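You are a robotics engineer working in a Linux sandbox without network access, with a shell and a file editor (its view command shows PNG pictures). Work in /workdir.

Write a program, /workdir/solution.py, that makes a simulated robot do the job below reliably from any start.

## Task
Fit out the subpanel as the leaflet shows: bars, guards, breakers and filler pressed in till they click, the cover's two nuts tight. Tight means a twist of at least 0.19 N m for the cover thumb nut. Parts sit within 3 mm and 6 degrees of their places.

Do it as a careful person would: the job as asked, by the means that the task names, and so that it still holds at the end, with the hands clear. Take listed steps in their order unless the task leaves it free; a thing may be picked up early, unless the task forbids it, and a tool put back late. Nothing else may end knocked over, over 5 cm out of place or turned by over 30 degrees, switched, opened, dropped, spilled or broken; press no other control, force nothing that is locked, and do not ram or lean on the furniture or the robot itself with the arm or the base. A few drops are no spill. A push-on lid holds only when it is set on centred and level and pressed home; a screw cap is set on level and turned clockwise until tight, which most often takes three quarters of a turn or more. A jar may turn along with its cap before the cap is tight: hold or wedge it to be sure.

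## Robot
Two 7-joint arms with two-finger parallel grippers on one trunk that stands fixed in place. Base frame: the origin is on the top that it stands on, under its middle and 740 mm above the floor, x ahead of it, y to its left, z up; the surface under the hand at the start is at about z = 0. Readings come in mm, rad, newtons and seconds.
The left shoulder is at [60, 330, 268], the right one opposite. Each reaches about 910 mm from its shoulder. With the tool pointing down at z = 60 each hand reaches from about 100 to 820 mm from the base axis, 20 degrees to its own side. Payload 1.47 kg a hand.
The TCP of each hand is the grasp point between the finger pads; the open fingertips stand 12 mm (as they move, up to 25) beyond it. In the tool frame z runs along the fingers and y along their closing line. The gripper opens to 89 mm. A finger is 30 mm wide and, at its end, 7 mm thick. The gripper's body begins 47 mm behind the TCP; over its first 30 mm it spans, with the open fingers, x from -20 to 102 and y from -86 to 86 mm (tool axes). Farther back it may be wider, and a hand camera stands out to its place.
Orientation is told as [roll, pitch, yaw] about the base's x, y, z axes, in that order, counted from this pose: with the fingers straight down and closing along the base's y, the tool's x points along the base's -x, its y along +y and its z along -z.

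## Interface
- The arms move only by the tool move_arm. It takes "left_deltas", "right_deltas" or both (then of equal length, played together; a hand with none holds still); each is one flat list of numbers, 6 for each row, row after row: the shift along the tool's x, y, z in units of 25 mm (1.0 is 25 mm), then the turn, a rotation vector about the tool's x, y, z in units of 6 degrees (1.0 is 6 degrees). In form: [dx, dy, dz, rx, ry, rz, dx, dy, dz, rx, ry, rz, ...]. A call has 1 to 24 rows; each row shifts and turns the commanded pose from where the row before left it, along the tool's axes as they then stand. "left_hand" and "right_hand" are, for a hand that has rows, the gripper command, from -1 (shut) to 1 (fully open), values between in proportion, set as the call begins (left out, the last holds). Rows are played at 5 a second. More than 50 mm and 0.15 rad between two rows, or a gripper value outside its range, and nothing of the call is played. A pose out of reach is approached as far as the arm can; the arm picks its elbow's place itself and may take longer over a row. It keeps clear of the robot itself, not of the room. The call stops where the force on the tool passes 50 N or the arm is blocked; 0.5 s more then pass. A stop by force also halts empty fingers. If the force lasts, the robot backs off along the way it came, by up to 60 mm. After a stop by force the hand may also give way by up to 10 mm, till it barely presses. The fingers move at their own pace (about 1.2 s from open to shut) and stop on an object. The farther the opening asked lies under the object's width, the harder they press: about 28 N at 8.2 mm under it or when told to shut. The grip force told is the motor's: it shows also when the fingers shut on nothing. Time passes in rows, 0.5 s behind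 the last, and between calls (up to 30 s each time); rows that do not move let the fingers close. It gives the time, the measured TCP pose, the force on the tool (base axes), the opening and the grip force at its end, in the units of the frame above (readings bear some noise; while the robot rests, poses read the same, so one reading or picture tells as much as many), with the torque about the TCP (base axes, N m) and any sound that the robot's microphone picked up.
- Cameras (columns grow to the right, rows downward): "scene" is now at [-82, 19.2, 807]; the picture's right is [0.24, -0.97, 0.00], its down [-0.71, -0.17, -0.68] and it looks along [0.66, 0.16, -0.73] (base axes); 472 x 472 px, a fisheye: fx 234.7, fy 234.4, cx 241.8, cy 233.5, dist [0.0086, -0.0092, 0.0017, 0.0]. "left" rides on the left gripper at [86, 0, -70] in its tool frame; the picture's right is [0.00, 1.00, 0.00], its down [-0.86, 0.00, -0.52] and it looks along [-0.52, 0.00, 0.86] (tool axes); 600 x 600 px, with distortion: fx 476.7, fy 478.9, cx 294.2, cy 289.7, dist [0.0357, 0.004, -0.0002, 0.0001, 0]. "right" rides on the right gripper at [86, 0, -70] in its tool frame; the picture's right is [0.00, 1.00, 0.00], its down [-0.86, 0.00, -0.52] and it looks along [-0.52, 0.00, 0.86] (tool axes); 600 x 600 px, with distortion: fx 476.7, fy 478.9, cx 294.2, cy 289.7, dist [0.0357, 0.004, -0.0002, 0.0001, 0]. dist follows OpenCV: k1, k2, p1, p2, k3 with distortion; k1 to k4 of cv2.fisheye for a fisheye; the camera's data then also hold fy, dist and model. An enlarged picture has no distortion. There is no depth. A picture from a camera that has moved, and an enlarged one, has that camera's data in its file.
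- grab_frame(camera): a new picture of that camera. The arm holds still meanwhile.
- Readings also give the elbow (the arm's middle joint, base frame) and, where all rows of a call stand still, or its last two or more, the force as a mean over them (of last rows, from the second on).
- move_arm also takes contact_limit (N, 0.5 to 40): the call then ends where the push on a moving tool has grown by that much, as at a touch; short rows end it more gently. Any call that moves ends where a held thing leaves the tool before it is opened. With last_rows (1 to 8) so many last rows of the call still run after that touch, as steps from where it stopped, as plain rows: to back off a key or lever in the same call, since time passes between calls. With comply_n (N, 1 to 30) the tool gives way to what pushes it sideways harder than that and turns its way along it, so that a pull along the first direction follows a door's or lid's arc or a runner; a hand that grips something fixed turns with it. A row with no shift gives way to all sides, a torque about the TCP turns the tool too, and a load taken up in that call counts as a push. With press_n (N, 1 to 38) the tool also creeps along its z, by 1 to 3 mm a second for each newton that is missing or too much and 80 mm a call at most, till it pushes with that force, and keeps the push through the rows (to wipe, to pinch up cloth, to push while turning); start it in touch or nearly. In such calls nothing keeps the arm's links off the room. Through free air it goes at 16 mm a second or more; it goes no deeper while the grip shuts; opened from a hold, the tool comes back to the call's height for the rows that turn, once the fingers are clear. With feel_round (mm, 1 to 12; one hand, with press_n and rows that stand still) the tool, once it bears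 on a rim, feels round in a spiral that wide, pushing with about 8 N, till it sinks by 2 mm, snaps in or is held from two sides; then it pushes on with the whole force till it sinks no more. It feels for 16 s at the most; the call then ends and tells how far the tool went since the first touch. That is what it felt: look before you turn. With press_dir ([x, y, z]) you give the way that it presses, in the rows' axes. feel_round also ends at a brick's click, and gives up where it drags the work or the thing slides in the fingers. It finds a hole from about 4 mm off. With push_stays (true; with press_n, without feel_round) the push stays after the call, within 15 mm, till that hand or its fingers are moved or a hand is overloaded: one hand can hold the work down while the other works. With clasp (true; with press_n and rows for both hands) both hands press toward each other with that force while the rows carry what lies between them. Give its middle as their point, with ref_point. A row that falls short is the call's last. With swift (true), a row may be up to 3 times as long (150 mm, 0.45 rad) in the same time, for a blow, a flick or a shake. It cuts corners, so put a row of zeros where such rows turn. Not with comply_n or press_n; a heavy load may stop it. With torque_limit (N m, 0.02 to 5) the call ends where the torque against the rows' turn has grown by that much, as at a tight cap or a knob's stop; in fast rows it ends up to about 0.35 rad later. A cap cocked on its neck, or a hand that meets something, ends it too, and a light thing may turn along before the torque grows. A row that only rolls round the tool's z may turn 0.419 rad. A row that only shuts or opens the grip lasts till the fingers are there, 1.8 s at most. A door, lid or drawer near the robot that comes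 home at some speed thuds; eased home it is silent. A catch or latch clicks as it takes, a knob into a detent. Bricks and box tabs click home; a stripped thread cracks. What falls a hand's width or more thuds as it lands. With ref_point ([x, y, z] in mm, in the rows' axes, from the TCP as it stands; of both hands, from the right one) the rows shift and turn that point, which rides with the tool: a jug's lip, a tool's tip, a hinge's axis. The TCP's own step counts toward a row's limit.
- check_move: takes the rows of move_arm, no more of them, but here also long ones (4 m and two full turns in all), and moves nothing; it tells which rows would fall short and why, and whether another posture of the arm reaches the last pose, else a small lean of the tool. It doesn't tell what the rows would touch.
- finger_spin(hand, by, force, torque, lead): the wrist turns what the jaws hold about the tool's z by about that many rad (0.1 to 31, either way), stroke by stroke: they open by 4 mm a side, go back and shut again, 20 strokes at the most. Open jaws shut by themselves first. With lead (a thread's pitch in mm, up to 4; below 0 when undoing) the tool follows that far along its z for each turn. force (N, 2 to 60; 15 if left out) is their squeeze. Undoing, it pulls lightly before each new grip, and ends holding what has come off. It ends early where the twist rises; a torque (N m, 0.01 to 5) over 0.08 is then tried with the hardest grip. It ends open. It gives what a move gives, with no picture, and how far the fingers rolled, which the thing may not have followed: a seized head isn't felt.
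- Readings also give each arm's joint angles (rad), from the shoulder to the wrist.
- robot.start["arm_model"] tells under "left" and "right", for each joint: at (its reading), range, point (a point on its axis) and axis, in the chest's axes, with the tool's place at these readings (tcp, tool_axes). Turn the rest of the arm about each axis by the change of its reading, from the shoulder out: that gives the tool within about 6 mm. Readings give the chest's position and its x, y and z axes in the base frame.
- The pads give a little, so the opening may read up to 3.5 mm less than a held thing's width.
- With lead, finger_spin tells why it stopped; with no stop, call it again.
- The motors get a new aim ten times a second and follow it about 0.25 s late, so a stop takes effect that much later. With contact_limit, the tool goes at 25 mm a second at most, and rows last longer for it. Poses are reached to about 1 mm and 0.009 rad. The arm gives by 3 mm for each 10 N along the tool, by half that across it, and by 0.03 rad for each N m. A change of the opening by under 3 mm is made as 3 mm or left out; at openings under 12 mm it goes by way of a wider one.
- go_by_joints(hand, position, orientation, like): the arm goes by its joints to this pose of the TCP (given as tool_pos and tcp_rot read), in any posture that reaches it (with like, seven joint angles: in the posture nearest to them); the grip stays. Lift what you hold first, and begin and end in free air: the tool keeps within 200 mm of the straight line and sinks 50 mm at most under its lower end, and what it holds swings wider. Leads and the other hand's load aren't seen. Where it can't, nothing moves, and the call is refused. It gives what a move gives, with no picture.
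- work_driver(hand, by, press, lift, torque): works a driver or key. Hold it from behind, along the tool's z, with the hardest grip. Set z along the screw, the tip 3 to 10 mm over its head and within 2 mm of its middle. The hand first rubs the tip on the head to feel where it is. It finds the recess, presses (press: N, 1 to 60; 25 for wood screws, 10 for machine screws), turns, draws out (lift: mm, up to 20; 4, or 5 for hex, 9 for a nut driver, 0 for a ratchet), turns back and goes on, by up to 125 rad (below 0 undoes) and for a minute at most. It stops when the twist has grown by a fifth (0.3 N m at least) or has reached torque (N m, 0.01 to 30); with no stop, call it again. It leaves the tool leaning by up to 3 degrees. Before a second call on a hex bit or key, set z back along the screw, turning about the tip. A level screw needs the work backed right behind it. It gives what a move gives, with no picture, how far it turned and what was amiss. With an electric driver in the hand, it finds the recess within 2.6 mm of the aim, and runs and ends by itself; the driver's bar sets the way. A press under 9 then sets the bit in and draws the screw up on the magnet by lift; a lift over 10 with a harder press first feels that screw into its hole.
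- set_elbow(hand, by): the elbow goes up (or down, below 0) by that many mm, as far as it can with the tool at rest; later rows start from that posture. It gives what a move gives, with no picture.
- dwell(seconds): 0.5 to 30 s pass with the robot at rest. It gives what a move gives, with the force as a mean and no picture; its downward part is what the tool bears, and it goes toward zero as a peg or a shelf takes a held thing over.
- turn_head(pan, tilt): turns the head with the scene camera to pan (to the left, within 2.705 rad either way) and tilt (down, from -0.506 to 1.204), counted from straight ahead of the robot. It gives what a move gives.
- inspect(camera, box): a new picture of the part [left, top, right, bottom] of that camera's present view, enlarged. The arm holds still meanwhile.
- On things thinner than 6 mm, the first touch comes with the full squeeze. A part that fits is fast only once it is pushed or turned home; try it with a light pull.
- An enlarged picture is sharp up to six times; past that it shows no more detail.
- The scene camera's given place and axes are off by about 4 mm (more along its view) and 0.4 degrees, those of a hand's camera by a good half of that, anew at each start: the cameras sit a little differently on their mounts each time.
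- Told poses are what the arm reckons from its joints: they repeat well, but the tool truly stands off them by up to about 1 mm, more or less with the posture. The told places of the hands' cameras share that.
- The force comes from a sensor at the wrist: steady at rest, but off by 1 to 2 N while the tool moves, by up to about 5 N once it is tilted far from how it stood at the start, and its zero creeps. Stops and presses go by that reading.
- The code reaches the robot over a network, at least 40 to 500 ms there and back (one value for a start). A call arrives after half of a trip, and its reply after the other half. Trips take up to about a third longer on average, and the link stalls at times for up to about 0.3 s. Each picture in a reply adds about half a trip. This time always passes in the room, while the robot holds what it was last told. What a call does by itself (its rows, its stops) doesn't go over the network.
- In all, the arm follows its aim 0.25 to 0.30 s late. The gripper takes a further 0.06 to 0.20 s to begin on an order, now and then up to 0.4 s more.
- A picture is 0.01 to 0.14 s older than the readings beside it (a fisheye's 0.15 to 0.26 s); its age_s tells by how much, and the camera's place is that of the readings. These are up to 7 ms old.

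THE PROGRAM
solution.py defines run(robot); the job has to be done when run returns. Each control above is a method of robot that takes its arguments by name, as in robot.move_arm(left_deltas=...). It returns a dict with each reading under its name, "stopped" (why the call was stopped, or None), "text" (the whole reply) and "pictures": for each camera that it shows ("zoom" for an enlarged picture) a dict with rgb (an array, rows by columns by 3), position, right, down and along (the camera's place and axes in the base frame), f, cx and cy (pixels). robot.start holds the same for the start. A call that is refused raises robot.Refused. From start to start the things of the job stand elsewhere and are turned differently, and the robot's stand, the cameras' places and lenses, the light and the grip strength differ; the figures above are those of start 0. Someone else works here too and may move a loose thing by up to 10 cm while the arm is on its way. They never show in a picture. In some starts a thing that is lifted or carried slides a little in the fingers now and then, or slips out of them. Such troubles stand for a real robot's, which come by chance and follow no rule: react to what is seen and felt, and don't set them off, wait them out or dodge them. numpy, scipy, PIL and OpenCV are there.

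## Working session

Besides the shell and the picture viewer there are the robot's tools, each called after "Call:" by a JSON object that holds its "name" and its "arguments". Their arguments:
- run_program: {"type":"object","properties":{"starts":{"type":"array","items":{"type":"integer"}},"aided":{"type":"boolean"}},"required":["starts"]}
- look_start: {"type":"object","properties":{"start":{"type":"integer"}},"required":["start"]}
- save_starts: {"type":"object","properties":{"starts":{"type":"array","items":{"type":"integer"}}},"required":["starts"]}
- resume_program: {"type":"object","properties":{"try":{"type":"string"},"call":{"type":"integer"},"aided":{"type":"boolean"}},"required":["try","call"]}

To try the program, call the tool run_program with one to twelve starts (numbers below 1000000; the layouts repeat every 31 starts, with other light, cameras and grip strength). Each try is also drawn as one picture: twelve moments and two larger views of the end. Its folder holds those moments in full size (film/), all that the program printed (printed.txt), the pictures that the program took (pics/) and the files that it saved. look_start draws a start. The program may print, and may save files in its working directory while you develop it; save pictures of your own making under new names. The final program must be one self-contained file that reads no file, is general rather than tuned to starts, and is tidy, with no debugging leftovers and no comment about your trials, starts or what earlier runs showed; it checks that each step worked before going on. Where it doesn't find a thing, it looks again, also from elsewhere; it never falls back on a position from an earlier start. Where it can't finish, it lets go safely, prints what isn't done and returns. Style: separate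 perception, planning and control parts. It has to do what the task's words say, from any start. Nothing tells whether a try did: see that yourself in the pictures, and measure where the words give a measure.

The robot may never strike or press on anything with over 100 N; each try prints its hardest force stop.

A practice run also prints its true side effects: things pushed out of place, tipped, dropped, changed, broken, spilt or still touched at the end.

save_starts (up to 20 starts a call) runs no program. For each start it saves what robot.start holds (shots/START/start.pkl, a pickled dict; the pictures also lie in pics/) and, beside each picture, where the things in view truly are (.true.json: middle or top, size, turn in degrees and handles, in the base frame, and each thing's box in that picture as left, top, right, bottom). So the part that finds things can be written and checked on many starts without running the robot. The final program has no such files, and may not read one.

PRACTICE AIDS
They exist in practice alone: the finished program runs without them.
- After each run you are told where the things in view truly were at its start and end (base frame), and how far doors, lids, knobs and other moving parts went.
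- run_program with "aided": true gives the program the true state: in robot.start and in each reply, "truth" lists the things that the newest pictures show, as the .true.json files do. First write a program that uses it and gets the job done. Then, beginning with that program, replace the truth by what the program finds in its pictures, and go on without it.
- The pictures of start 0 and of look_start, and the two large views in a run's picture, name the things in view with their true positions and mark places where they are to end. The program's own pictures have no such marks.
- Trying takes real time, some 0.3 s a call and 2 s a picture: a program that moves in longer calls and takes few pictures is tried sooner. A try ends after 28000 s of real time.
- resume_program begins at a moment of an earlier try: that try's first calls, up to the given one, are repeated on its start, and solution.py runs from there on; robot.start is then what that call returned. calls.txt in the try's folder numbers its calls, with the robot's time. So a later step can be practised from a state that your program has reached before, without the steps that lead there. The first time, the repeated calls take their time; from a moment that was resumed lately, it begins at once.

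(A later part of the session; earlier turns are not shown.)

```bash
cd /workdir; cat src/f_planner.py
```

```text
# =============================================================================
# Planning, part 2: room for the gripper, grips, places to turn a part over, routes
# =============================================================================

Move = namedtuple("Move", "side grip opening goal final")  # goal: the thing's pose when it is let go
Route = namedtuple("Route", "lift waypoints")  # straight up to lift, then by the joints through (pose, joints)

TRUNK = 68  # how near to the axis of an arm's trunk the robot lets a gripper come

# Postures to try, counted from the upright one: with the wrist rolled, with the wrist flipped outward, with the elbow out
POSTURES = np.array([[0] * 7] + [[s * swing, lean, s * roll, fold, s * twist, bend, s * spin] for swing, lean, roll, fold, twist, bend, spin in (
    (0, 0, 0, 0, 0.9, 0, 0), (0.9, -0.5, -0.7, 0.9, 2.6, -1.65, -2.6), (-0.63, -0.9, 0.9, 0.9, 0.6, 0, -0.54)) for s in (1, -1)])


@functools.cache
def gripper_points(*widths):
    """Points on the fingers, and on the rest of the gripper, at these openings."""
    return (surface([solid for width in widths for solid in fingers(width)], 5),
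            surface([solid for width in widths for solid in hand(width)], 12))


@functools.cache
def gripper_hull(width):
    """Fewer points, for the room that the robot keeps round its gripper."""
    return surface(fingers(width) + hand(max(width, 55)), 22)


@functools.cache
def skin(kind, spacing=10):
    return surface(kind.shape.solids, spacing)


def swept(load):
    """Points in the tool's frame that a held thing may take up if it turns a little between the pads."""
    return np.vstack([apply(about_pads(turn(Y, angle)) @ load.pose, skin(load.kind)) for angle in (-0.22, 0, 0.22)])


def backed_off(tools, height):
    """Tool poses drawn back along the pads till they are so much higher: straight up, where the fingers close level."""
    tools = np.array(tools, float)
    way = Z - tools[..., 2:3, 1] * tools[..., :3, 1]
    tools[..., :3, 3] += height * way / np.maximum(way[..., 2:], 0.1)
    return tools


class Relief:
    """The height of whatever stands on each cell of the table."""

    def __init__(self, world, but=None):
        self.height = np.zeros(world.clear.shape, np.float32)
        layers = []
        for thing in world.things:
            for solid in thing.kind.bulk if thing is not but else ():
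                corners = apply(thing.pose, solid)
                top = corners[:, 2].max()
                if thing.kind in (LEAFLET, MAST):  # these slant
                    cloud = (corners[:, None] + np.linspace(0, 1, 60)[:, None, None, None] * (corners - corners[:, None])).reshape(-1, 3)
                    layers += [(z, cloud[cloud[:, 2] > z - 15]) for z in np.arange(top, 0, -15)]
                else:
                    layers.append((top, corners))
        for top, corners in sorted(layers, key=first):
            stamp(self.height, corners, float(top))
        for area, patch in blobs(world.strange):
            if area > 25000:  # something large, which may reach on beyond the mat that was seen
                patch = patch | (cv2.distanceTransform(np.uint8(~patch), cv2.DIST_L2, 3) * CELL < 120) & ~world.inland & ~world.clear
            self.height[patch] = np.maximum(self.height[patch], 280 if area > 25000 else 100 if area > 6000 else 75 if area > 900 else 20)
        self.widened = {}

    def over(self, points, margin):
        """How high each point is over everything within margin mm of it sideways."""
        if margin not in self.widened:
            self.widened[margin] = widen(self.height, margin / CELL)
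        return points[..., 2] - self.widened[margin][cells(points)]

    def admits(self, tools, widths, sideways=2, below=2):
        """For each tool pose: whether the gripper, at these openings, keeps so far beside or over everything."""
        free = np.ones(len(tools), bool)
        for stride in (16, 1):
            for points, more in zip(gripper_points(*widths), (0, 4)):
                for some in np.array_split(np.nonzero(free)[0], 1 + free.sum() // (400 * stride)):
                    free[some] = self.over(apply_each(tools[some], points[::stride]), sideways + more).min(1) > below + more
        return free

    def lets_in(self, tools, widths, sideways):
        """For each tool pose: whether the gripper has room there and on its way in."""
        free = self.admits(tools, widths, sideways, min(2, sideways + 1))
        for height in (10, 25, 45):
            some = free & (np.abs(tools[:, 2, 1]) > 0.1)
            free[some] = self.admits(backed_off(tools[some], height), widths[1:], sideways)
        return free


@functools.lru_cache(1)
def all_grips(kind):
    """Every way to pinch such a thing: arrays of tool poses, widths, firmness and a number for each direction."""
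    tools, widths, firmness = [], [], []
    weight = np.average([solid.mean(0) for solid in kind.shape.solids], 0, [ConvexHull(solid).volume for solid in kind.shape.solids])
    for (axis, solid), angle in itertools.product(kind.pinches, np.arange(48) * 7.5 * DEG):
        low, high, across = solid.min(0), solid.max(0), np.eye(3)[axis]
        middle, width = (low + high) / 2, high[axis] - low[axis]
        if width > WIDEST - 10:
            continue
        face = np.stack(np.meshgrid(*[[0] if k == axis else np.arange(-half + 1.5, half - 1, 1.5)
                                      for k, half in enumerate((high - low) / 2)]), -1).reshape(-1, 3)
        ahead = apply(turn(across, angle), np.roll(across, 1))
        aside = np.cross(across, ahead)
        u, v, centre = face @ aside, face @ ahead, (weight - middle) @ np.transpose([aside, ahead])
        offsets, depths = np.arange(-45, 46, 2.5), v.min() + np.arange(3, 36, 1.5)
        beside, within = (np.abs(u - offsets[:, None]) < PAD - 1) * 1.0, (v < depths[:, None]).T * 1.0
        count = np.maximum(beside @ within, 1e-3)
        lever = np.hypot(beside * u @ within / count - centre[0], beside * v @ within / count - centre[1])
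        firm = np.log(np.minimum(count * 2.25, 300) / 300) - lever / 80
        proud = skin(kind, 2) - middle  # what stands out over the faces has to stay clear of the fingers
        proud = proud[np.abs(proud @ across) > width / 2 + 1]
        clash = (np.abs(proud @ aside - offsets[:, None]) < PAD + 2.5) * 1.0 @ ((proud @ ahead)[:, None] < depths + 2.5)
        i, j = np.nonzero((count > min(18, 0.5 * len(face))) & (clash == 0))
        for s in SIDES:
            some = np.tile(pose(rotation=np.transpose([s * aside, s * across, ahead])), (len(i), 1, 1)).astype(np.float32)
            some[:, :3, 3] = middle + offsets[i, None] * aside + (depths[j, None] - fingertip(width)) * ahead
            tools.append(some)
            widths.append(np.full(len(i), width))
            firmness.append(firm[i, j])
    if kind is NUT:  # it can be pinched from any side
        rolls = np.float32(kind.twins[:18:3])
        tools, widths, firmness = [roll @ some for roll in rolls for some in tools], widths * len(rolls), firmness * len(rolls)
    family = [np.full(len(some), number) for number, some in enumerate(tools)]
    return [np.concatenate(values) for values in (tools, widths, firmness, family)]


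def lowest_point(T, grips, widths):
    """How high over the table the gripper's lowest corner is, for grips on a thing in this pose."""
    heights = np.zeros(len(grips))
    for width in np.unique(widths):
        corners = np.vstack(fingers(width) + [solid + (0, 0, 3) for solid in hand(min(width + 14, WIDEST))])
        up = T[2] @ grips[widths == width]
        heights[widths == width] = (up[:, :3] @ corners[ConvexHull(corners).vertices].T).min(1) + up[:, 3]
    return heights


def aloft(T, grip):
    """A held thing's pose on the table, raised as far as the gripper needs to keep off the table."""
    return raised(T, max(0, 2.6 - lowest_point(T, grip.tool[None], np.array([grip.width]))[0]))


def grip_number(kind, number):
    tools, widths, _, _ = all_grips(kind)
    return Grip(pose(tools[number, :3, 3], Rotation.from_matrix(tools[number, :3, :3]).as_matrix()), float(widths[number]))


@functools.cache
def fits_round(kind, up, number, opening):
    """Whether the open gripper slides in past a thing that lies with this side up."""
    tool = grip_number(kind, number).tool
    outside, up = apply(tool, np.vstack(gripper_points(opening))), unit(up - (up @ tool[:3, 1]) * tool[:3, 1])
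    outside = outside[norm(np.cross(outside - kind.middle, up)) < kind.radius + 5]
    return not kind.shape.hides(1e5 * up, outside, min(2, (opening - grip_number(kind, number).width) / 4)).any()


def halfway(a, b):
    """A posture about halfway between two, if possible one in which the wrist isn't straight."""
    return max((a + share * (b - a) for share in (0.5, 0.38, 0.62, 0.25, 0.75)), key=lambda joints: min(abs(joints[5]), 0.2))


def wander(a, b, free, allowed):
    """A path between two postures by way of random ones, grown from both ends; or None."""
    rng, trees = np.random.default_rng(0), ([[a]], [[b]])
    for k in range(800):
        mine, theirs = trees[k % 2], trees[1 - k % 2]
        path = mine[rng.integers(len(mine))]
        via = path[-1] + rng.normal(0, 0.3, 7)
        if allowed(via) and free(path[-1], via):
            mine.append(path + [via])
            other = min(theirs, key=lambda branch: norm(branch[-1] - via))
            if free(via, other[-1]):
                rest, path = (mine[-1] + other[::-1])[::-1 if k % 2 else 1], [a]
                while len(rest) > 1:  # leave out what isn't needed
                    rest = rest[next((n for n in range(len(rest) - 1, 1, -1) if free(rest[0], rest[n])), 1):]
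                    path.append(rest[0])
                return path
    return None


class Planner:
    def __init__(self, start, world):
        self.world, self.arms = world, {side: Kinematics(start, side) for side in ("left", "right")}
        self.refused = []  # (side, tool pose) that the robot would not or could not take

    # ---- reach

    def link_room(self, side, joints, relief):
        """How far the forearm and the wrist could sink."""
        forearm, wrist = self.arms[side].spine(joints)
        return np.minimum(relief.over(forearm, 56).min(1) - 62, relief.over(wrist, 46).min(1) - 52)

    def self_room(self, side, joints, width):
        """How far the forearm, the wrist and the gripper keep from the mast and from the trunks of both arms."""
        arm, other = self.arms[side], next(arm for name, arm in self.arms.items() if name != side)
        tools, pivots, axes = arm.forward(joints)
        shoulder = (pivots[:, 1] - 50 * axes[:, 1])[:, None]  # the housing that stands out beside the upper arm
        room = []
        for points, radius in ((np.hstack(arm.spine(joints)), 50), (apply_each(tools, gripper_hull(width)), 0)):
            mast = np.hypot(points[..., 0] + (points[..., 2] - 85) / 9, points[..., 1]) - 40
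            trunk = norm(points[..., :2] - other.base) - np.interp(points[..., 2] + radius, (150, 200), (TRUNK, 105))
            own = np.hypot(norm(points[..., :2] - arm.base), np.maximum(0, points[..., 2] - 268)) - (54 if radius else TRUNK)
            room.append(np.min([mast, trunk, own, norm(points - shoulder) - (56 if radius else 72)], (0, 2)) - radius)
        return np.minimum(*room)

    def off_trunks(self, tools, width):
        """How much nearer to the arms' trunks the robot would let the gripper come."""
        room = np.full(len(tools), np.inf)
        for arm in self.arms.values():
            near = norm(tools[:, :2, 3] - arm.base) < 250
            room[near] = norm(apply_each(tools[near], gripper_hull(width))[..., :2] - arm.base).min(1) - TRUNK
        return room

    def reach(self, side, tools, relief, width, rise=70):
        """Joint angles for tool poses, and how awkward each is: infinite if the arm can't go there and rise from there."""
        arm, tools = self.arms[side], np.reshape(tools, (-1, 4, 4))
        best, least = np.zeros((len(tools), 7)), np.full(len(tools), np.inf)
        radius = norm(tools[:, :2, 3] - 150 * tools[:, :2, 2] - arm.base)
        for change in POSTURES:
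            flipped = abs(change[4]) > 2
            todo = np.nonzero((least > 1.0) & (radius < 290) if flipped else np.isinf(least) & (radius < 760))[0]
            if not len(todo):
                continue
            joints, low_ok = arm.solve(tools[todo], wrap(arm.upright_posture(tools[todo]) + change), 30, not change[2])
            above, high_ok = arm.solve(raised(tools[todo], rise), joints, 8, False)
            spare = np.minimum(*(np.minimum(q - arm.low, arm.high - q).min(1) for q in (joints, above)))
            bent = np.minimum(np.abs(joints[:, 5]), np.abs(above[:, 5]))
            room = np.minimum(self.self_room(side, joints, width), self.self_room(side, above, width))
            good = low_ok & high_ok & (np.abs(above - joints).max(1) < 0.8) & (spare > 0.005)
            good &= (room > 0) & (self.link_room(side, joints, relief) > 0) & (np.abs(joints[:, 2]) < 1.4) & (joints[:, 1] > -1.15)
            cost = 3 * np.maximum(0, [0.4 - bent, 0.3 - spare, 0.9 - joints[:, 3], 0.5 - room / 60]).sum(0) + 0.4 * flipped
            better = good & (cost < least[todo])
            best[todo[better]], least[todo[better]] = joints[better], cost[better]
        strikes = np.zeros(len(tools))
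        for T in [T for other, T in self.refused if other == side]:
            apart, turned = norm(tools[:, :3, 3] - T[:3, 3]), np.abs(tools[:, :3, :3] - T[:3, :3]).max(1)
            least[(apart < (40 if norm(T[:2, 3] - arm.base) > 200 else 4)) & (turned.max(1) < 0.1)] = np.inf
            strikes += (apart < 40) * np.maximum(0, 1 - turned[:, 2] / 0.4)  # the same posture but for the hand's roll
        return best, np.where(strikes < 2.5, least + strikes, np.inf)

    def viewpoints(self, side, point, distance, joints, tilts=(0.0, 0.35, 0.6)):
        """Tool poses from which the hand's camera looks at a point, the handiest first."""
        relief, tools, costs = Relief(self.world), [], []
        for tilt, yaw in itertools.product(tilts, np.arange(12) * 30 * DEG):
            tool = hanging((0, 0, 0), yaw, 0.5434 - tilt)
            camera = tool @ CAMERA
            tools.append(pose(point - distance * camera[:3, 2] - camera[:3, 3]) @ tool)
            costs.append(2 * (tilt - tilts[0]) ** 2)
        tools = np.array(tools)
        postures, awkward = self.reach(side, tools, relief, WIDEST, 20)
        costs = costs + awkward + 0.1 * norm(postures - joints)
        eyes = (tools @ CAMERA)[:, None, :3, 3]
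        in_sight = relief.over(point + np.linspace(0.3, 1, 30)[:, None] * (eyes - point), 30).min(1) > 0
        costs = np.where(relief.admits(tools, (WIDEST,), 12, 17), costs + 3 * ~in_sight, np.inf)
        return [tools[k] for k in np.argsort(costs) if np.isfinite(costs[k])]

    def nearest_sides(self, point):
        return sorted(self.arms, key=lambda side: norm(point[:2] - self.arms[side].base) - 250 * (side == "left"))

    def handy_sides(self):
        """The arms that can work in the box without stretching."""
        box = self.world.box.middle
        best, other = self.nearest_sides(box)
        return (best, other) if norm(box[:2] - self.arms[other].base) < 600 else (best,)

    # ---- routes

    def shaft(self, side, tool, joints, width):
        """The poses straight over this one that the arm can rise through, with their joint angles."""
        tools = np.array([raised(tool, by) for by in range(0, 400, 10)])
        postures, ok = self.arms[side].solve(tools, joints, 14, False)
        room = self.self_room(side, postures, width)
        ok &= (room > min(0, *room[:5]) - 1) & (np.abs(np.diff(postures, axis=0, prepend=postures[:1])).max(1) < 0.25)
        return list(zip(tools, postures))[:1 + np.cumprod(ok[1:]).sum()]

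    def stages(self, side, a, b):
        """Cuts a move by the joints into pieces that keep the tool near a straight line; gives their ends."""
        path = self.arms[side].forward(np.linspace(a, b, 9))[0][:, :3, 3]
        straight = norm(path - np.linspace(path[0], path[-1], 9)).max() < 120 and path[:, 2].min() > path[(0, -1), 2].min() - 25
        if straight and np.abs(b - a)[:6].max() < 1.5:
            return [b]
        return self.stages(side, a, halfway(a, b)) + self.stages(side, halfway(a, b), b)

    def route(self, side, tool, joints, goal, width, load=None, may_rise=True):
        """A way from a pose to somewhere straight over the goal; load: a held thing, with its pose in the tool's frame."""
        relief, arm, width = Relief(self.world), self.arms[side], 5 * round(width / 5)
        cloud = np.vstack(gripper_points(min(width + 4, WIDEST)) + ((swept(load),) if load else ()))

        def headroom(postures):
            points = apply_each(arm.forward(postures)[0], cloud)
            return np.min([relief.over(points, 14).min(1) - 15, self.link_room(side, postures, relief) - 5,
                           self.self_room(side, postures, width) - 10], 0)

        def free(a, b):
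            room = headroom(np.linspace(a, b, 4 + int(np.abs(b - a).max() / 0.05)))
            return room.min() >= min(0, room[0], room[-1]) - 1

        def lifted(shaft, height):
            points = apply(shaft[0][0], cloud)
            by = max(height - points[:, 2].min(), min(130 - points[:, 2].min(), 20 - relief.over(points, 14).min()))
            return shaft[int(np.clip(math.ceil(by / 10), 0, len(shaft) - 1))]

        targets = [target[0] for target, awkward in (self.reach(side, goal, relief, width, rise) for rise in (70, 20)) if np.isfinite(awkward[0])]
        if not targets:
            return None
        up, down = self.shaft(side, tool, joints, width)[:None if may_rise else 1], self.shaft(side, goal, targets[0], width)

        def along(path, start, end):
            stages = [stage for p, q in zip(path, path[1:]) for stage in self.stages(side, p, q)]
            return Route(start, list(zip(list(arm.forward(stages)[0][:-1]) + [end], stages)))

        for height in (80, 125, 180, 250, 320):
            (start, a), (end, b) = lifted(up, height), lifted(down, height)
            in_turn = [np.where(np.repeat(order, (1, 5, 1)), a, b) for order in itertools.product((0, 1), repeat=3)][1:-1]
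            drawn_in = [np.array([(1 - share) * a[0] + share * b[0], shoulder, 0, elbow, 0, 1.0, (1 - roll) * a[6] + roll * b[6]])
                        for shoulder, elbow in ((0.0, 2.0), (-0.3, 2.0), (0.1, 1.5)) for share, roll in ((0.5, 0.5), (0, 0), (1, 1), (0, 1), (1, 0))]
            vias = np.array(in_turn * bool(load) + drawn_in)
            roomy = (headroom(vias) > min(0, *headroom([a, b])) - 1) & (height > 80)
            for path in [[a, b]] + [[a, via, b] for via in vias[roomy]]:
                if all(free(p, q) for p, q in zip(path, path[1:])):
                    return along(path, start, end)
        (start, a), (end, b) = lifted(up, 180), lifted(down, 180)
        path = wander(a, b, free, lambda via: abs(via[5]) > 0.35 and (via > arm.low).all() and (via < arm.high).all() and headroom(via)[0] > 10)
        return path and along(path, start, end)

    # ---- moves

    def final_moves(self, kind, T, step, relief):
        """Grips that take a part from where it lies straight to its seat, the best first."""
        seat, found = self.world.box.pose @ step.seat, []
        twins = kind.twins[:len(kind.twins) // 2] if kind is NUT else kind.twins
        grips = [(twin, grip, number) for number, grip in enumerate(step.grips) for twin in twins]
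        picks = np.array([T @ twin @ grip.tool for twin, grip, _ in grips])
        sets = np.array([seat @ grip.tool for grip in step.grips])
        width, upright = step.grips[0].width, (picks[:, 2, 2] < 0.01) & (np.abs(picks[:, 2, 1]) < 0.75)
        crowded = relief.over(apply_each(sets, gripper_points(width)[1]), 4).min(1) < 2
        for extra, side in itertools.product((14, 8), self.handy_sides()):
            opening = max(width + extra, 18)
            usable = np.nonzero(relief.lets_in(picks, (width, opening), 4 if extra > 8 else 2) & upright)[0]
            if len(usable):
                before, pick_cost = self.reach(side, picks[usable], relief, opening)
                after, set_cost = self.reach(side, sets, relief, width + 6)
                for k, posture, cost in zip(usable, before, pick_cost):
                    twin, grip, number = grips[k]
                    cost += set_cost[number] + 0.08 * norm(after[number] - posture) + norm(grip.tool[:2, 3]) / 40 + 3 * abs(grip.tool[2, 0])
                    if np.isfinite(cost) and not crowded[number]:
                        move = Move(side, Grip(twin @ grip.tool, width), opening, seat @ inverse(twin), True)
                        found.append((cost + (extra < 14) + 0.5 * (side == "right"), move))
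        return [move for _, move in sorted(found, key=first)]

    def pickable(self, kind, T, rest, relief, sides, each=1):
        """(cost, side, grip, opening) for grips that can take a thing where it lies and set it down in this rest.

        So many grips are tried from each direction; with more than one, also tight ones and those that let go just over the mat.
        """
        tools, widths, firmness, family = all_grips(kind)
        at_pick, at_rest = T[2] @ tools, rest[2] @ tools
        keep = np.nonzero((at_pick[:, 2] < 0.01) & (at_rest[:, 2] < 0.01) & (np.abs(at_pick[:, 1]) < 0.75) & (np.abs(at_rest[:, 1]) < 0.1))[0]
        before, after = (lowest_point(P, tools[keep], widths[keep]) for P in (T, rest))
        usable = (before > 2.5) & (after > 2.5) if each == 1 else (before > 1.5) & (after > -10)
        keep, spare = keep[usable], np.minimum(before, after)[usable]
        costs = -firmness[keep] - 0.05 * np.minimum(spare, 8) + 0.2 * np.maximum(0, 2.5 - spare)
        costs += 0.25 * (2 + at_pick[keep, 2] + at_rest[keep, 2]) ** 2 + at_pick[keep, 1] ** 2
        order = np.argsort(costs)
        if each == 1:
            order = order[np.unique(np.column_stack([family[keep[order]], np.floor(tools[keep[order], :3, 3] / 5)]), axis=0, return_index=True)[1]]
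        keep, costs, options = keep[order], costs[order], []
        ups, served = [tuple(P[2, :3].round(2)) for P in (T, rest)], Counter()
        for width, extra in itertools.product(np.unique(widths[keep]).tolist(), (14, 8) if each == 1 else (14, 8, 5)):
            opening, found = min(width + extra, WIDEST), []
            some = np.nonzero((widths[keep] == width) & ~np.isin(family[keep], [n for n in served if served[n] == each]))[0]
            some = some[relief.lets_in(T @ tools[keep[some]], (width, opening), 2 * (extra // 6))]
            aside = self.off_trunks(T @ tools[keep[some]], opening)
            some, cost = some[aside > 0], (costs[some] + np.maximum(0, 1 - aside / 15) + 0.4 * (extra < 14) + (extra < 8))[aside > 0]
            tries = Counter()
            for k in np.argsort(cost):
                number = keep[some[k]]
                tries[family[number]] += 1
                if served[family[number]] < each and tries[family[number]] < 25 and all(fits_round(kind, up, number, opening) for up in ups):
                    served[family[number]] += 1
                    found.append((cost[k], grip_number(kind, number)))
            for side in sides if found else ():
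                _, awkward = self.reach(side, [T @ grip.tool for _, grip in found], relief, opening)
                options += [(cost + 0.5 * more + 0.6 * (side == "right"), side, grip, opening)
                            for (cost, grip), more in zip(found, awkward) if np.isfinite(more)]
        return sorted(options, key=first)

    def places(self, side, kind, rest, grip, opening, near, relief):
        """Poses in this rest, on bare mat, in which the held thing can be set down; the best first."""
        world, base = self.world, self.arms[side].base
        held = aloft(rest, grip) @ grip.tool
        footprint = norm(apply(rest, kind.shape.corners)[:, :2]).max()
        bare = (world.clear | (relief.height == 0) & ~world.strange & (norm(CELLS - near[:2]) < kind.radius)) & (relief.height == 0)
        free = cv2.distanceTransform((widen(widen(bare, 2), -2) & world.table).astype(np.uint8), cv2.DIST_L2, 5)[::8, ::8] * CELL - footprint
        spots = np.dstack([CELLS[::8, ::8], np.zeros(free.shape)])
        distance = norm(spots[..., :2] - base)
        usable = (free > 15) & (distance > 220) & (distance < 720) & (spots[..., 0] > 120) & world.station(spots)
        usable &= widen(world.table, -(footprint + 35) / CELL)[::8, ::8] > 0
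        spots, free, distance = spots[usable], free[usable], distance[usable]
        costs = (norm(spots - near) + norm(spots - world.box.pose[:3, 3])) / 700
        costs += np.maximum(0, [(45 - free) / 30, (distance - 600) / 150, (300 - distance) / 100, (280 - spots[:, 0]) / 120]).sum(0)
        yaws = np.arange(24) * 15 * DEG
        costs = costs[:, None] + np.zeros(len(yaws))
        if held[2, 2] > -0.75:  # a tool that lies nearly level has to point away from the shoulder
            turned = np.abs(wrap(heading(held[:3, 2]) + yaws - np.arctan2(*(spots[:, :2] - base).T[::-1])[:, None]))
            costs += np.where((turned < 110 * DEG) & (distance[:, None] > 330), np.maximum(0, 520 - distance[:, None]) / 150, np.inf)
        order = np.argsort(costs, None)[:np.isfinite(costs).sum()]
        for batch in np.array_split(order, 1 + len(order) // 500) if len(order) else ():
            i, j = np.unravel_index(batch, costs.shape)
            frames = np.array([flat(*spots[a, :2], yaws[b]) for a, b in zip(i, j)])
            roomy = np.nonzero(relief.admits(frames @ held, (grip.width, opening), 8))[0]
            if len(roomy):
                _, awkward = self.reach(side, frames[roomy] @ held, relief, opening)
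                for k in np.argsort(costs[i, j][roomy] + awkward)[:np.isfinite(awkward).sum()]:
                    yield frames[roomy[k]] @ rest

    def moves(self, thing, step):
        """First moves of the ways to bring a part to its seat, the shortest ways first."""
        kind, relief = thing.kind, Relief(self.world, thing)
        rests = {tuple((rest @ twin)[2, :3].round(2)): (number, rest @ twin)
                 for number, rest in enumerate(kind.rests) for twin in kind.twins[::-(-len(kind.twins) // 4)]}.values()
        failures = Counter()  # how often a rest has led nowhere with so many moves left

        @functools.cache
        def options(key, each):
            T, sides = np.reshape(key, (4, 4)), self.handy_sides() if each == 1 else self.arms
            found = [(cost + 0.3 * (number > 0) + 0.3 * (number == kind.rest_of(T)), number, rest, *way)
                     for number, rest in rests for cost, *way in self.pickable(kind, T, rest, relief, sides, each)[:6]]
            return sorted(found, key=first)

        def search(T, left, each):
            if not left:
                yield from self.final_moves(kind, T, step, relief)
                return
            patience = 24 if left == 1 else 3
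            for _, number, rest, side, grip, opening in options(tuple(T.flat), each):
                tried, places = [], self.places(side, kind, rest, grip, opening, apply(T, kind.middle), relief)
                for goal in places if failures[number, left] < patience else ():
                    if failures[number, left] >= patience or len(tried) >= patience / 2:
                        break
                    if all(norm(goal[:3, 3] - other[:3, 3]) > 80 or np.abs(goal - other)[:3, :3].max() > 0.4 for other in tried):
                        tried.append(goal)
                        if next(search(goal, left - 1, each), None):
                            yield Move(side, grip, opening, goal, False)
                        else:
                            failures[number, left] += 1

        for each, detours in ((1, 0), (1, 1), (1, 2), (1, 3), (8, 1), (8, 2), (8, 3)):
            failures.clear()
            yield from search(thing.pose, detours, each)

    def finishing_move(self, step):
        """The move that only makes fast a part which already sits on its seat, or None."""
        seat, relief = self.world.box.pose @ step.seat, Relief(self.world)
        for side in self.handy_sides():
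            _, awkward = self.reach(side, [raised(seat @ grip.tool, 25) for grip in step.grips], relief, 20)
            if np.isfinite(awkward.min()):
                grip = step.grips[awkward.argmin()]
                return Move(side, grip, grip.width + 8, seat, True)
        return None

    def moves_away(self, thing, point):
        """Moves that take a part, as it lies, out of the way of a point."""
        kind, relief = thing.kind, Relief(self.world, thing)
        rest = kind.grounded(thing.pose)
        for _, side, grip, opening in self.pickable(kind, thing.pose, rest, relief, self.handy_sides())[:4]:
            goal = next((T for T in self.places(side, kind, rest, grip, opening, thing.middle, relief) if norm(T[:3, 3] - point) > 190), None)
            if goal is not None:
                yield Move(side, grip, opening, goal, False)

    def choices(self, things, step):
        """(part, move) for first moves with one of these parts; then for moves that give the first more room."""
        for thing in things:
            yield from ((thing, move) for move in self.moves(thing, step))
        point = things[0].middle
        for other in sorted(self.world.things, key=lambda other: norm(other.middle - point)):
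            if other.loose and other is not things[0] and norm(other.middle - point) < other.kind.radius + 70:
                yield from ((other, move) for move in self.moves_away(other, point))
```

```bash
cd /workdir; cat src/b_models.py; cat dev/lib.py
```

```text
# =============================================================================
# Models: the subpanel, its parts, the leaflet's steps and the gripper.
# The box's x runs to the robot's right and its y away from the robot.
# =============================================================================

SIDES = (-1, 1)


def span(half, middle=0.0):
    return middle - half, middle + half


def ring(middle, radius, normal, sides=10):
    """The rim of a hole, as lines drawn on a face."""
    spoke = radius * np.roll(normal, 1)
    points = [middle + apply(turn(normal, 2 * math.pi * k / sides), spoke) for k in range(sides)]
    return [(points[k - 1], points[k], normal) for k in range(sides)]


class Kind:
    """A sort of thing: how it looks, how it can lie, and between which faces it can be pinched.

    painted: (paint, solid) pairs.
    ups: the directions in it that can point up when it lies still; so many of the first are the usual ones.
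    repeat: how often it looks the same in a full turn about its z.
    pinches: (axis, block): the block's two faces across that axis take the fingers.
    flips: axes about which half a turn leaves its outline nearly the same.
    pitch: a shift along its x that leaves most of its edges where they were.
    bulk: the solids that the arms keep clear of, if these are more than it has.
    """

    def __init__(self, name, painted, ups=(Z,), usual=1, repeat=1, pinches=(), flips=(), marks=(), piece=6.0, pitch=0, bulk=None):
        self.name, self.usual, self.repeat, self.pinches = name, usual, repeat, pinches
        self.paints = [paint for paint, _ in painted]
        self.shape = Shape([solid for _, solid in painted], piece, marks)
        self.middle = (self.shape.low + self.shape.high) / 2
        self.radius = norm(self.shape.corners - self.middle).max()
        self.twins = [turn(Z, 2 * math.pi * k / repeat) for k in range(repeat)]
        self.slides = [shift(s * pitch) for s in SIDES if pitch]
        self.aliases = self.slides + [pose(self.middle) @ turn(axis, math.pi) @ pose(-self.middle) for axis in flips]
        self.bulk = bulk or self.shape.solids
        self.rests = [self.grounded(righting(up)) for up in unit(np.array(ups))]

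    def grounded(self, T):
        """A pose turned like this one, in which the thing lies on the table over the origin."""
        middle = apply(T, self.middle)
        return shift(-middle[0], -middle[1], -apply(T, self.shape.corners)[:, 2].min()) @ T

    def settled(self, T):
        """This pose, or the rest on the table that it is very near to."""
        up = max(((rest @ twin)[2, :3] for rest in self.rests for twin in self.twins), key=T[2, :3].dot)
        rest = shift(*apply(T, self.middle)[:2]) @ self.grounded(righting(T[:3, :3] @ up) @ T)
        return rest if self.gap(rest, T) < 2.5 else T

    def gap(self, A, B):
        """How far a thing's corners move, at most, between two poses."""
        return min(norm(apply(A @ twin - B, self.shape.corners)).max() for twin in self.twins)

    def rest_of(self, T):
        """The number of the rest that a thing in this pose is nearest to."""
        return int(np.argmax([max((T @ twin)[2, :3] @ rest[2, :3] for twin in self.twins) for rest in self.rests]))


def breaker(name, half, body, handle, button=False):
    foot = [(-half, 14), (half, 14)] + [(s * (half - inset), z) for s in SIDES for inset, z in ((0, 2.5), (2.3, 0))]
    casing, nose = block(span(half), span(36), (14, 44), 1.2), block(span(half), span(21), (44, 64), 1.2)
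    lever = block(span(half - 3), (-2, 7), (64, 73), 1.2)
    painted = [(body, extrude(1, (-36, 13.8), foot)), (body, extrude(1, (18.2, 36), foot)),
               (body, casing), (body, nose), (handle, lever)]
    if button:
        painted.append(("button", block(span(5), (9.5, 17.5), (64, 67), 0.6)))
    whole = block(span(half), span(36), (0, 44))
    pinches = [(1, whole), (1, nose), (0, whole), (0, block(span(half), span(21), (0, 64)))]
    pinches += [(2, block(span(half - 2), ys, (0, top))) for ys, top in (((-21, -2), 64), ((-2, 7), 73), ((-36, -22), 44), ((22, 36), 44))]
    return Kind(name, painted, (Z, X, -X, Y, -Y), 3, 1, pinches, [Z])


def bar(name, screws, paint):
    body, places = block(span(7 * screws + 1), span(6.5), (0, 16), 1.2), 14 * np.arange(screws) - 7 * (screws - 1)
    heads = [lathe(x, 0, [(3.9, 16), (3.9, 16.9)], 10) for x in places]
    holes = [line for x in places for s in SIDES for line in ring((x, s * 6.5, 8), 2.1, s * Y, 8)]
    return Kind(name, [(paint, solid) for solid in [body] + heads], (Z, Y, X, -Z), 2, 2, [(axis, body) for axis in range(3)], [X], holes, pitch=14)


def tray(x, y, inner, floor, top, wall, lead, deep):
    """A holder on its pedestal: four walls, each with a sloping lead-in."""
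    def section(middle, half, s):
        return [(middle + s * (half + out), z) for out, z in ((0, floor), (wall, floor), (wall, top), (lead, top), (0, top - deep))]
    solids = [block(span(inner[0] + wall, x), span(inner[1] + wall, y), (4, floor), 1)]
    for s in SIDES:
        solids += [extrude(0, span(inner[0], x), section(y, inner[1], s)),
                   extrude(1, span(inner[1] + wall, y), section(x, inner[0], s))]
    return solids


def bay(number):
    return (number - 4.5) * 25.4


RIM, PLATE = 66.0, 4.0  # the height of the box, and the thickness of its cover
HOLDERS, LUGS, STUDS = [(35, -66), (-60, 66)], [(30, 66), (75, 66)], [(116, 56), (-116, -70)]


def box():
    solids = [block(span(131), span(91), (0, 4))]
    for s in SIDES:
        solids += [block(span(135), (s * 91, s * 95), (0, RIM + 0.3)), block((s * 131, s * 135), span(91), (0, RIM + 0.3)),
                   block((s * 135, s * 157), span(11), (0, 3))]
    solids += tray(0, 0, (101.9, 36.6), 19, 30, 5, 2, 3)
    solids += [extrude(1, span(36.6), [(bay(k + 0.5) + dx, z) for dx, z in ((-2.45, 19), (2.45, 19), (0, 21.6))]) for k in range(2, 8)]
    solids += [extrude(0, span(7, bay(k)), [(14.75, 19), (17.25, 19), (17.25, 28), (16, 31), (14.75, 28)]) for k in range(1, 9)]
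    for (x, y), half in zip(HOLDERS, (36.5, 50.5)):
        solids += tray(x, y, (half, 7), 37, 41, 3.5, 1.8, 2)
    for x, y in LUGS:
        solids += [block(span(12, x), span(12, y), (4, 39), 1),
                   np.vstack([block(span(a, x), span(b, y), (39, top)) for a, b, top in ((7, 5, 51), (5, 7, 51), (5, 5, 53))])]
    for x, y in STUDS:
        solids += [lathe(x, y, [(7, 4), (7, RIM)]), lathe(x, y, [(3, RIM), (3, 82), (2, 83)])]
    return Kind("box", [("steel", solid) for solid in solids], piece=7.93)


def cover():
    plate = [block(span(137), (s * 22.2, s * 97), (0, PLATE)) for s in SIDES]
    plate += [block((s * 103, s * 137), span(22.2), (0, PLATE)) for s in SIDES]
    handle = block(span(28), (-50, -38), (PLATE - 2, 22), 2)
    marks = [line for x, y in STUDS for line in ring((x, y, PLATE), 4, Z, 12)]
    return Kind("cover", [("grey", solid) for solid in plate] + [("dark", handle)], pinches=[(1, handle)], marks=marks, piece=9.0)


def guard():
    walls = [block(span(11), (s * 7.4, s * 11), (0, 15)) for s in SIDES] + [block((s * 7.4, s * 11), span(7.4), (0, 15)) for s in SIDES]
    painted = [("yellow", solid) for solid in walls + [block(span(11), span(11), (15, 19), 0.9)]]
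    return Kind("guard", painted, (Z, X, -Z), 1, 4, [(axis, block(span(11), span(11), (0, 19))) for axis in (0, 1)], piece=5.0)


def nut():
    painted = [("brass", lathe(0, 0, [(12, 4.5), (12, 14)], 24)), ("brass", lathe(0, 0, [(7.7, 0), (7.7, 4.5)], 20))]
    pinches = [(1, block(span(4), span(12), (4.5, 14))), (2, block(span(6), span(6), (0, 14)))]
    return Kind("nut", painted, (Z, X, -Z), 1, 36, pinches, marks=ring((0, 0, 0), 4, -Z) + ring((0, 0, 14), 4, Z))


def filler():
    plug, handle = block(span(10.5), span(21.6), (0, 6)), block(span(6), span(16), (8, 18), 1.2)
    painted = [("dark", plug), ("dark", block(span(12), span(26), (6, 8))), ("dark", handle)]
    pinches = [(axis, solid) for axis in (0, 1) for solid in (handle, block(span(12), span(26), (4, 10)))]
    return Kind("filler", painted, (Z, (0.88, 0, -0.47), (0.97, 0, 0.24), -Z), 1, 2, pinches, piece=5.0)


BOX, COVER, GUARD, NUT, FILLER = box(), cover(), guard(), nut(), filler()
GROUND_BAR, NEUTRAL_BAR = BARS = bar("ground bar", 5, "brass"), bar("neutral bar", 7, "silver")
MAIN = breaker("main breaker", 25, "dark", "white")
BLUE = breaker("blue breaker", 12, "dark", "blue")
RED = breaker("red breaker", 12, "grey", "red")
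FAULT = breaker("ground fault breaker", 12, "white", "dark", button=True)
SLIM_BREAKERS = [BLUE, RED, FAULT]  # these differ in little but their colours
BREAKERS = [MAIN] + SLIM_BREAKERS
LEAFLET = Kind("leaflet", [("white", extrude(0, span(210), [(-96, 0), (-93, 0), (57, 265), (60, 265)])),
                           ("grey", block(span(210), (-92, 96), (0, 3)))], piece=20.0,
               bulk=[extrude(0, span(220), [(-96, 0), (62, 275), (75, 275), (100, 0)])])
COLUMN = Kind("arm's foot", [("white", lathe(0, 0, [(64, 0), (64, 12)])), ("white", lathe(0, 0, [(50, 12), (50, 330)])),
                             ("white", block((-112, -50), span(22), (15, 70)))], piece=50.0)
MAST = Kind("mast", [("grey", lathe(0, 0, [(51, 0), (51, 50)])), ("dark", block((-70, 78), span(27), (50, 130))),
                     ("dark", np.vstack([lathe(-5, 0, [(24, 130)]), lathe(-85, 0, [(24, 850)])]))], piece=100.0)
PARTS = [GROUND_BAR, NEUTRAL_BAR, GUARD, MAIN, BLUE, RED, FAULT, NUT, FILLER]

WIDEST = 89.0
CAMERA = pose((86, 0, -70), turn(Y, -0.5434)[:3, :3] @ turn(Z, math.pi / 2)[:3, :3])  # in the tool's frame
PAD = 15.5  # half the width of a finger


def fingertip(width):
    """How far the fingertips stand beyond the TCP at this opening."""
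    return math.sqrt(55 ** 2 - (width / 2 - 8.9) ** 2) - 29.5


def fingers(width):
    tip, inner = fingertip(width), width / 2
    solids = []
    for s in SIDES:
        solids += [block(span(PAD), (s * inner, s * (inner + 7)), (tip - 42, tip)),
                   block(span(8.5), (s * (inner + 7), s * (inner + 13)), (tip - 46, tip - 10))]
    return solids


def hand(width):
    """The gripper behind its fingers, with its camera."""
    tip, inner = fingertip(width), width / 2
    link = [(inner + 5, tip - 42), (inner + 16, tip - 42), (inner + 38, tip - 65), (inner + 48, tip - 76), (inner + 36, tip - 86), (inner, tip - 70)]
    camera = block((73, 117), span(14), (-100, -62))
    return [extrude(0, span(12), [(s * y, z) for y, z in link]) for s in SIDES] + [
        np.vstack([block(span(22), span(50), (-60, -47)), block(span(38), span(45), (-150, -130))]),
        block((-58, -32), span(16), (-120, -82)), camera, np.vstack([block((80, 95), span(8), (-100, -85)), block((30, 40), span(8), (-135, -120))])]


def about_pads(T):
    """A motion about the middle of the pads, in the tool's frame."""
    return shift(z=15) @ T @ shift(z=-15)


def hanging(position, yaw, lean=0.0):
    """A tool pose with the camera toward yaw; lean tips the fingers toward the camera's side."""
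    return pose(position) @ turn(Z, yaw) @ turn(X, math.pi) @ turn(Y, lean)


Grip = namedtuple("Grip", "tool width")  # the tool's pose in the thing's frame, and the thing's width there
Step = namedtuple("Step", "name kind seat grips aside", defaults=[0])  # aside: 1 if its only neighbour is on its left


def from_above(width, tip, places, yaws=(0, math.pi), leans=(0,)):
    """Grips with the fingertips at this height of a part, which leave them room at its seat."""
    return [Grip(hanging((x, y, tip + PAD * abs(math.sin(lean))), yaw, lean) @ shift(z=-fingertip(width)), width)
            for (x, y), yaw, lean in itertools.product(places, yaws, leans)]


def leaflet_steps():
    along_bar = from_above(13, 6, [(x, 0) for x in (0, -10, 10, -20, 20)])
    steps = [Step(kind.name, kind, shift(*at, 37), along_bar) for kind, at in zip(BARS, HOLDERS)]
    steps += [Step(f"{which} guard", GUARD, shift(*at, 39), from_above(22, 5, [(0, 0)], (math.pi / 2, -math.pi / 2)))
              for which, at in zip(("left", "right"), LUGS)]
    steps += [Step(f"{kind.name} in bay {int(n)}", kind, shift(bay(n), 0, 19), from_above(42, 46, [(5 * aside, 0)]), aside)
              for kind, n, aside in ((MAIN, 1.5, 0), (BLUE, 3, 1), (BLUE, 6, 0), (RED, 4, 1), (RED, 5, 0), (FAULT, 7, 1))]
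    steps += [Step(COVER.name, COVER, shift(z=RIM), from_above(12, 6.5, [(0, -44)], leans=(0, -12 * DEG, 12 * DEG)))]
    steps += [Step(f"{which} nut", NUT, shift(*at, RIM + PLATE), from_above(24, 3.5, [(0, 0)], np.arange(4) * math.pi / 2))
              for which, at in zip(("far", "near"), STUDS)]
    return steps + [Step(FILLER.name, FILLER, shift(bay(8), 0, RIM), from_above(32, 9.5, [(4.5, 0)]), 1)]
import glob,pickle,sys,os,time
sys.path.insert(0,'/workdir/dev')
def load_src(g,upto='z'):
    for f in sorted(glob.glob('/workdir/src/*.py')):
        if os.path.basename(f)[0]<=upto: exec(compile(open(f).read(),f,'exec'),g)
load_src(globals(),os.environ.get('UPTO','z'))
np.set_printoptions(precision=2,suppress=True,linewidth=200)
def pk(path): return pickle.load(open(path,'rb'))[0]
def overlay(view,items,scale=1,gamma=0.7,crop=None,img=None):
    """items: (shape, shape->camera pose[,colour])"""
    im=(255*(view.rgb/255.)**gamma).astype('uint8') if img is None else img
    im=cv2.resize(im,None,fx=scale,fy=scale,interpolation=cv2.INTER_CUBIC)
    for it in items:
        sh,T=it[:2]; col=it[2] if len(it)>2 else (0,255,255)
        i=sh.visible(inverse(T)[:3,3])
        i=i[~view.blocked(apply(view.pose@T,sh.middle[i]))]
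        a=(view.pixels(apply(T,sh.middle[i]-0.55*sh.half[i]))+.5)*scale-.5; b=(view.pixels(apply(T,sh.middle[i]+0.55*sh.half[i]))+.5)*scale-.5
        for p,q in zip(a,b):
            if max(abs(p).max(),abs(q).max())<2e4: cv2.line(im,tuple((p*16).astype(int)),tuple((q*16).astype(int)),col,1,cv2.LINE_AA,4)
    if crop is not None:
        x0,y0,x1,y1=[int(max(0,v*scale)) for v in crop]; im=im[y0:y1,x0:x1]
    return im
def sheet(ims,out='/tmp/m.png',cols=3,size=None):
    from PIL import Image
    size=size or max(max(i.shape[:2]) for i in ims)
    W=Image.new('RGB',(size*min(cols,len(ims)),size*((len(ims)+cols-1)//cols)))
    for k,a in enumerate(ims):
        if a.size==0: continue
        im=Image.fromarray(np.ascontiguousarray(a)); s=size/max(im.size)
        if abs(s-1)>1e-3: im=im.resize((max(1,int(im.size[0]*s)),max(1,int(im.size[1]*s))),Image.LANCZOS)
        W.paste(im,(size*(k%cols),size*(k//cols)))
    W.save(out)
def text(im,s,y=12):
    im=np.ascontiguousarray(im); cv2.putText(im,s,(3,y),0,0.42,(0,0,0),3); cv2.putText(im,s,(3,y),0,0.42,(255,255,0),1); return im
def edge_offsets(match,shape,names=None,minn=3):
    """per model edge, the 3d displacement which the pictures ask for"""
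    rows={}
    for e,(view,sh,place) in zip(match.edges,match.terms):
        if sh is not shape or not len(e.at): continue
        T=place(match.x); J=np.stack([(e.moved(T@pose(a*0.01))-e.moved(T))*100 for a in np.eye(3)],1)
        like=e.likeness(e.moved(T),0.5); k=like.argmax(1)
        for i in range(len(k)):
            if like[i,k[i]]>0.1: rows.setdefault(int(sh.edge[e.index[i],0]),[]).append((J[i],e.offset[i,k[i]]-e.moved(T)[i],1/(0.1+e.pixel[i])))
    for n,r in sorted(rows.items()):
        if len(r)<minn: continue
        J=np.array([a[0] for a in r]);o=np.array([a[1] for a in r]);w=np.array([a[2] for a in r])
        ww=w.copy()
        for _ in range(8):
            d=np.linalg.solve((J*ww[:,None]**2).T@J+np.eye(3)*1.0,(J*ww[:,None]**2).T@o); ww=w/np.sqrt(1+((J@d-o)/0.15)**2)
        m=shape.edge[:,0]==n; mid=shape.middle[m].mean(0); ax=np.abs(shape.half[m][0]).argmax()
        print('xyz'[ax],'mid',mid,'len %.0f'%(2*norm(shape.half[m]).sum()),'n',len(r),'d',d,'rms %.2f'%np.median(np.abs(J@d-o)))
KINDS={k.name:k for k in PARTS+[BOX,COVER,LEAFLET,COLUMN,MAST]}
def load_state(path):
    d=pickle.load(open(path,'rb')); w=World([Thing(KINDS[n],T,l) for n,T,l,_ in d['things']]); w.fitted=[t for t,e in zip(w.things,d['things']) if e[3]]; w.box=[t for t in w.things if t.kind is BOX][0]
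    w.clear,w.strange,w.table=[np.unpackbits(m).reshape(w.clear.shape)>0 for m in d['maps']]; w.mats=d['mats']; w.inland=widen(w.table,-8)>0
    P=Planner(d['start'],w); P.refused=d['refused']; return w,P,leaflet_steps()[-d['todo']:],d
def draw_world(w):
    im=np.zeros(w.clear.shape+(3,),np.uint8); im[w.table]=(70,70,70); im[w.clear]=(60,120,60); im[w.strange]=(255,0,0)
    for th in w.things:
        for so in th.kind.shape.solids: stamp(im,apply(th.pose,so),(255,255,0) if th.loose else (150,150,255))
    return im[::-1,::-1].copy()
def load_view(path):
    d=pickle.load(open(path,'rb')); T=d['told']
    v=View(dict(rgb=cv2.imdecode(d['png'],1),f=d['f'],cx=d['centre'][0],cy=d['centre'][1],right=T[:3,0],down=T[:3,1],along=T[:3,2],position=T[:3,3]),d['camera'],inverse(T)@d['pose'])
    v.blockers=[(finger_shape(round(d['width'])),v.tool)]+[(KINDS[n].shape,T) for n,T,l in d['things'] if not l]
    return v,d
def lean(T): return math.degrees(math.atan2(T[2,0],-T[2,2]))
def crop_on(v,kind,T,margin=8,items=None,size=400):
    px=v.project(apply(T,kind.shape.corners)); c=(px.min(0)+px.max(0))/2; h=(px.max(0)-px.min(0)).max()/2+margin
    return overlay(v,[(kind.shape,inverse(v.pose)@T)] if items is None else items,size/2/h,crop=(*(c-h),*(c+h)))
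def dump_pose(v,d): return d['T'] if 'T' in d else v.tool@d['held']
import json
def run_of(i): return sorted(glob.glob(f'/workdir/runs/02[356]_start{i}'))[-1]
def pic_views(run,n=None):
    out=[]
    for f in sorted(glob.glob(run+'/pics/*_zoom.json'))[:n]:
        j=json.load(open(f)); j['rgb']=cv2.imread(f[:-5]+'.png')[...,::-1].copy(); v=View(j); v.blockers=[(finger_shape(89),v.tool),(COLUMN.shape,shift(60,330)),(COLUMN.shape,shift(60,-330)),(MAST.shape,shift())]; out.append(v)
    return out
def truth_of(i):
    out={}
    for f in glob.glob(f'/workdir/shots/{i}/pics/*.true.json'):
        t=json.load(open(f))
        for o in (t['things'] if isinstance(t,dict) else t): out[o['name'],tuple(o['centre'])]=o
    return list(out.values())
```

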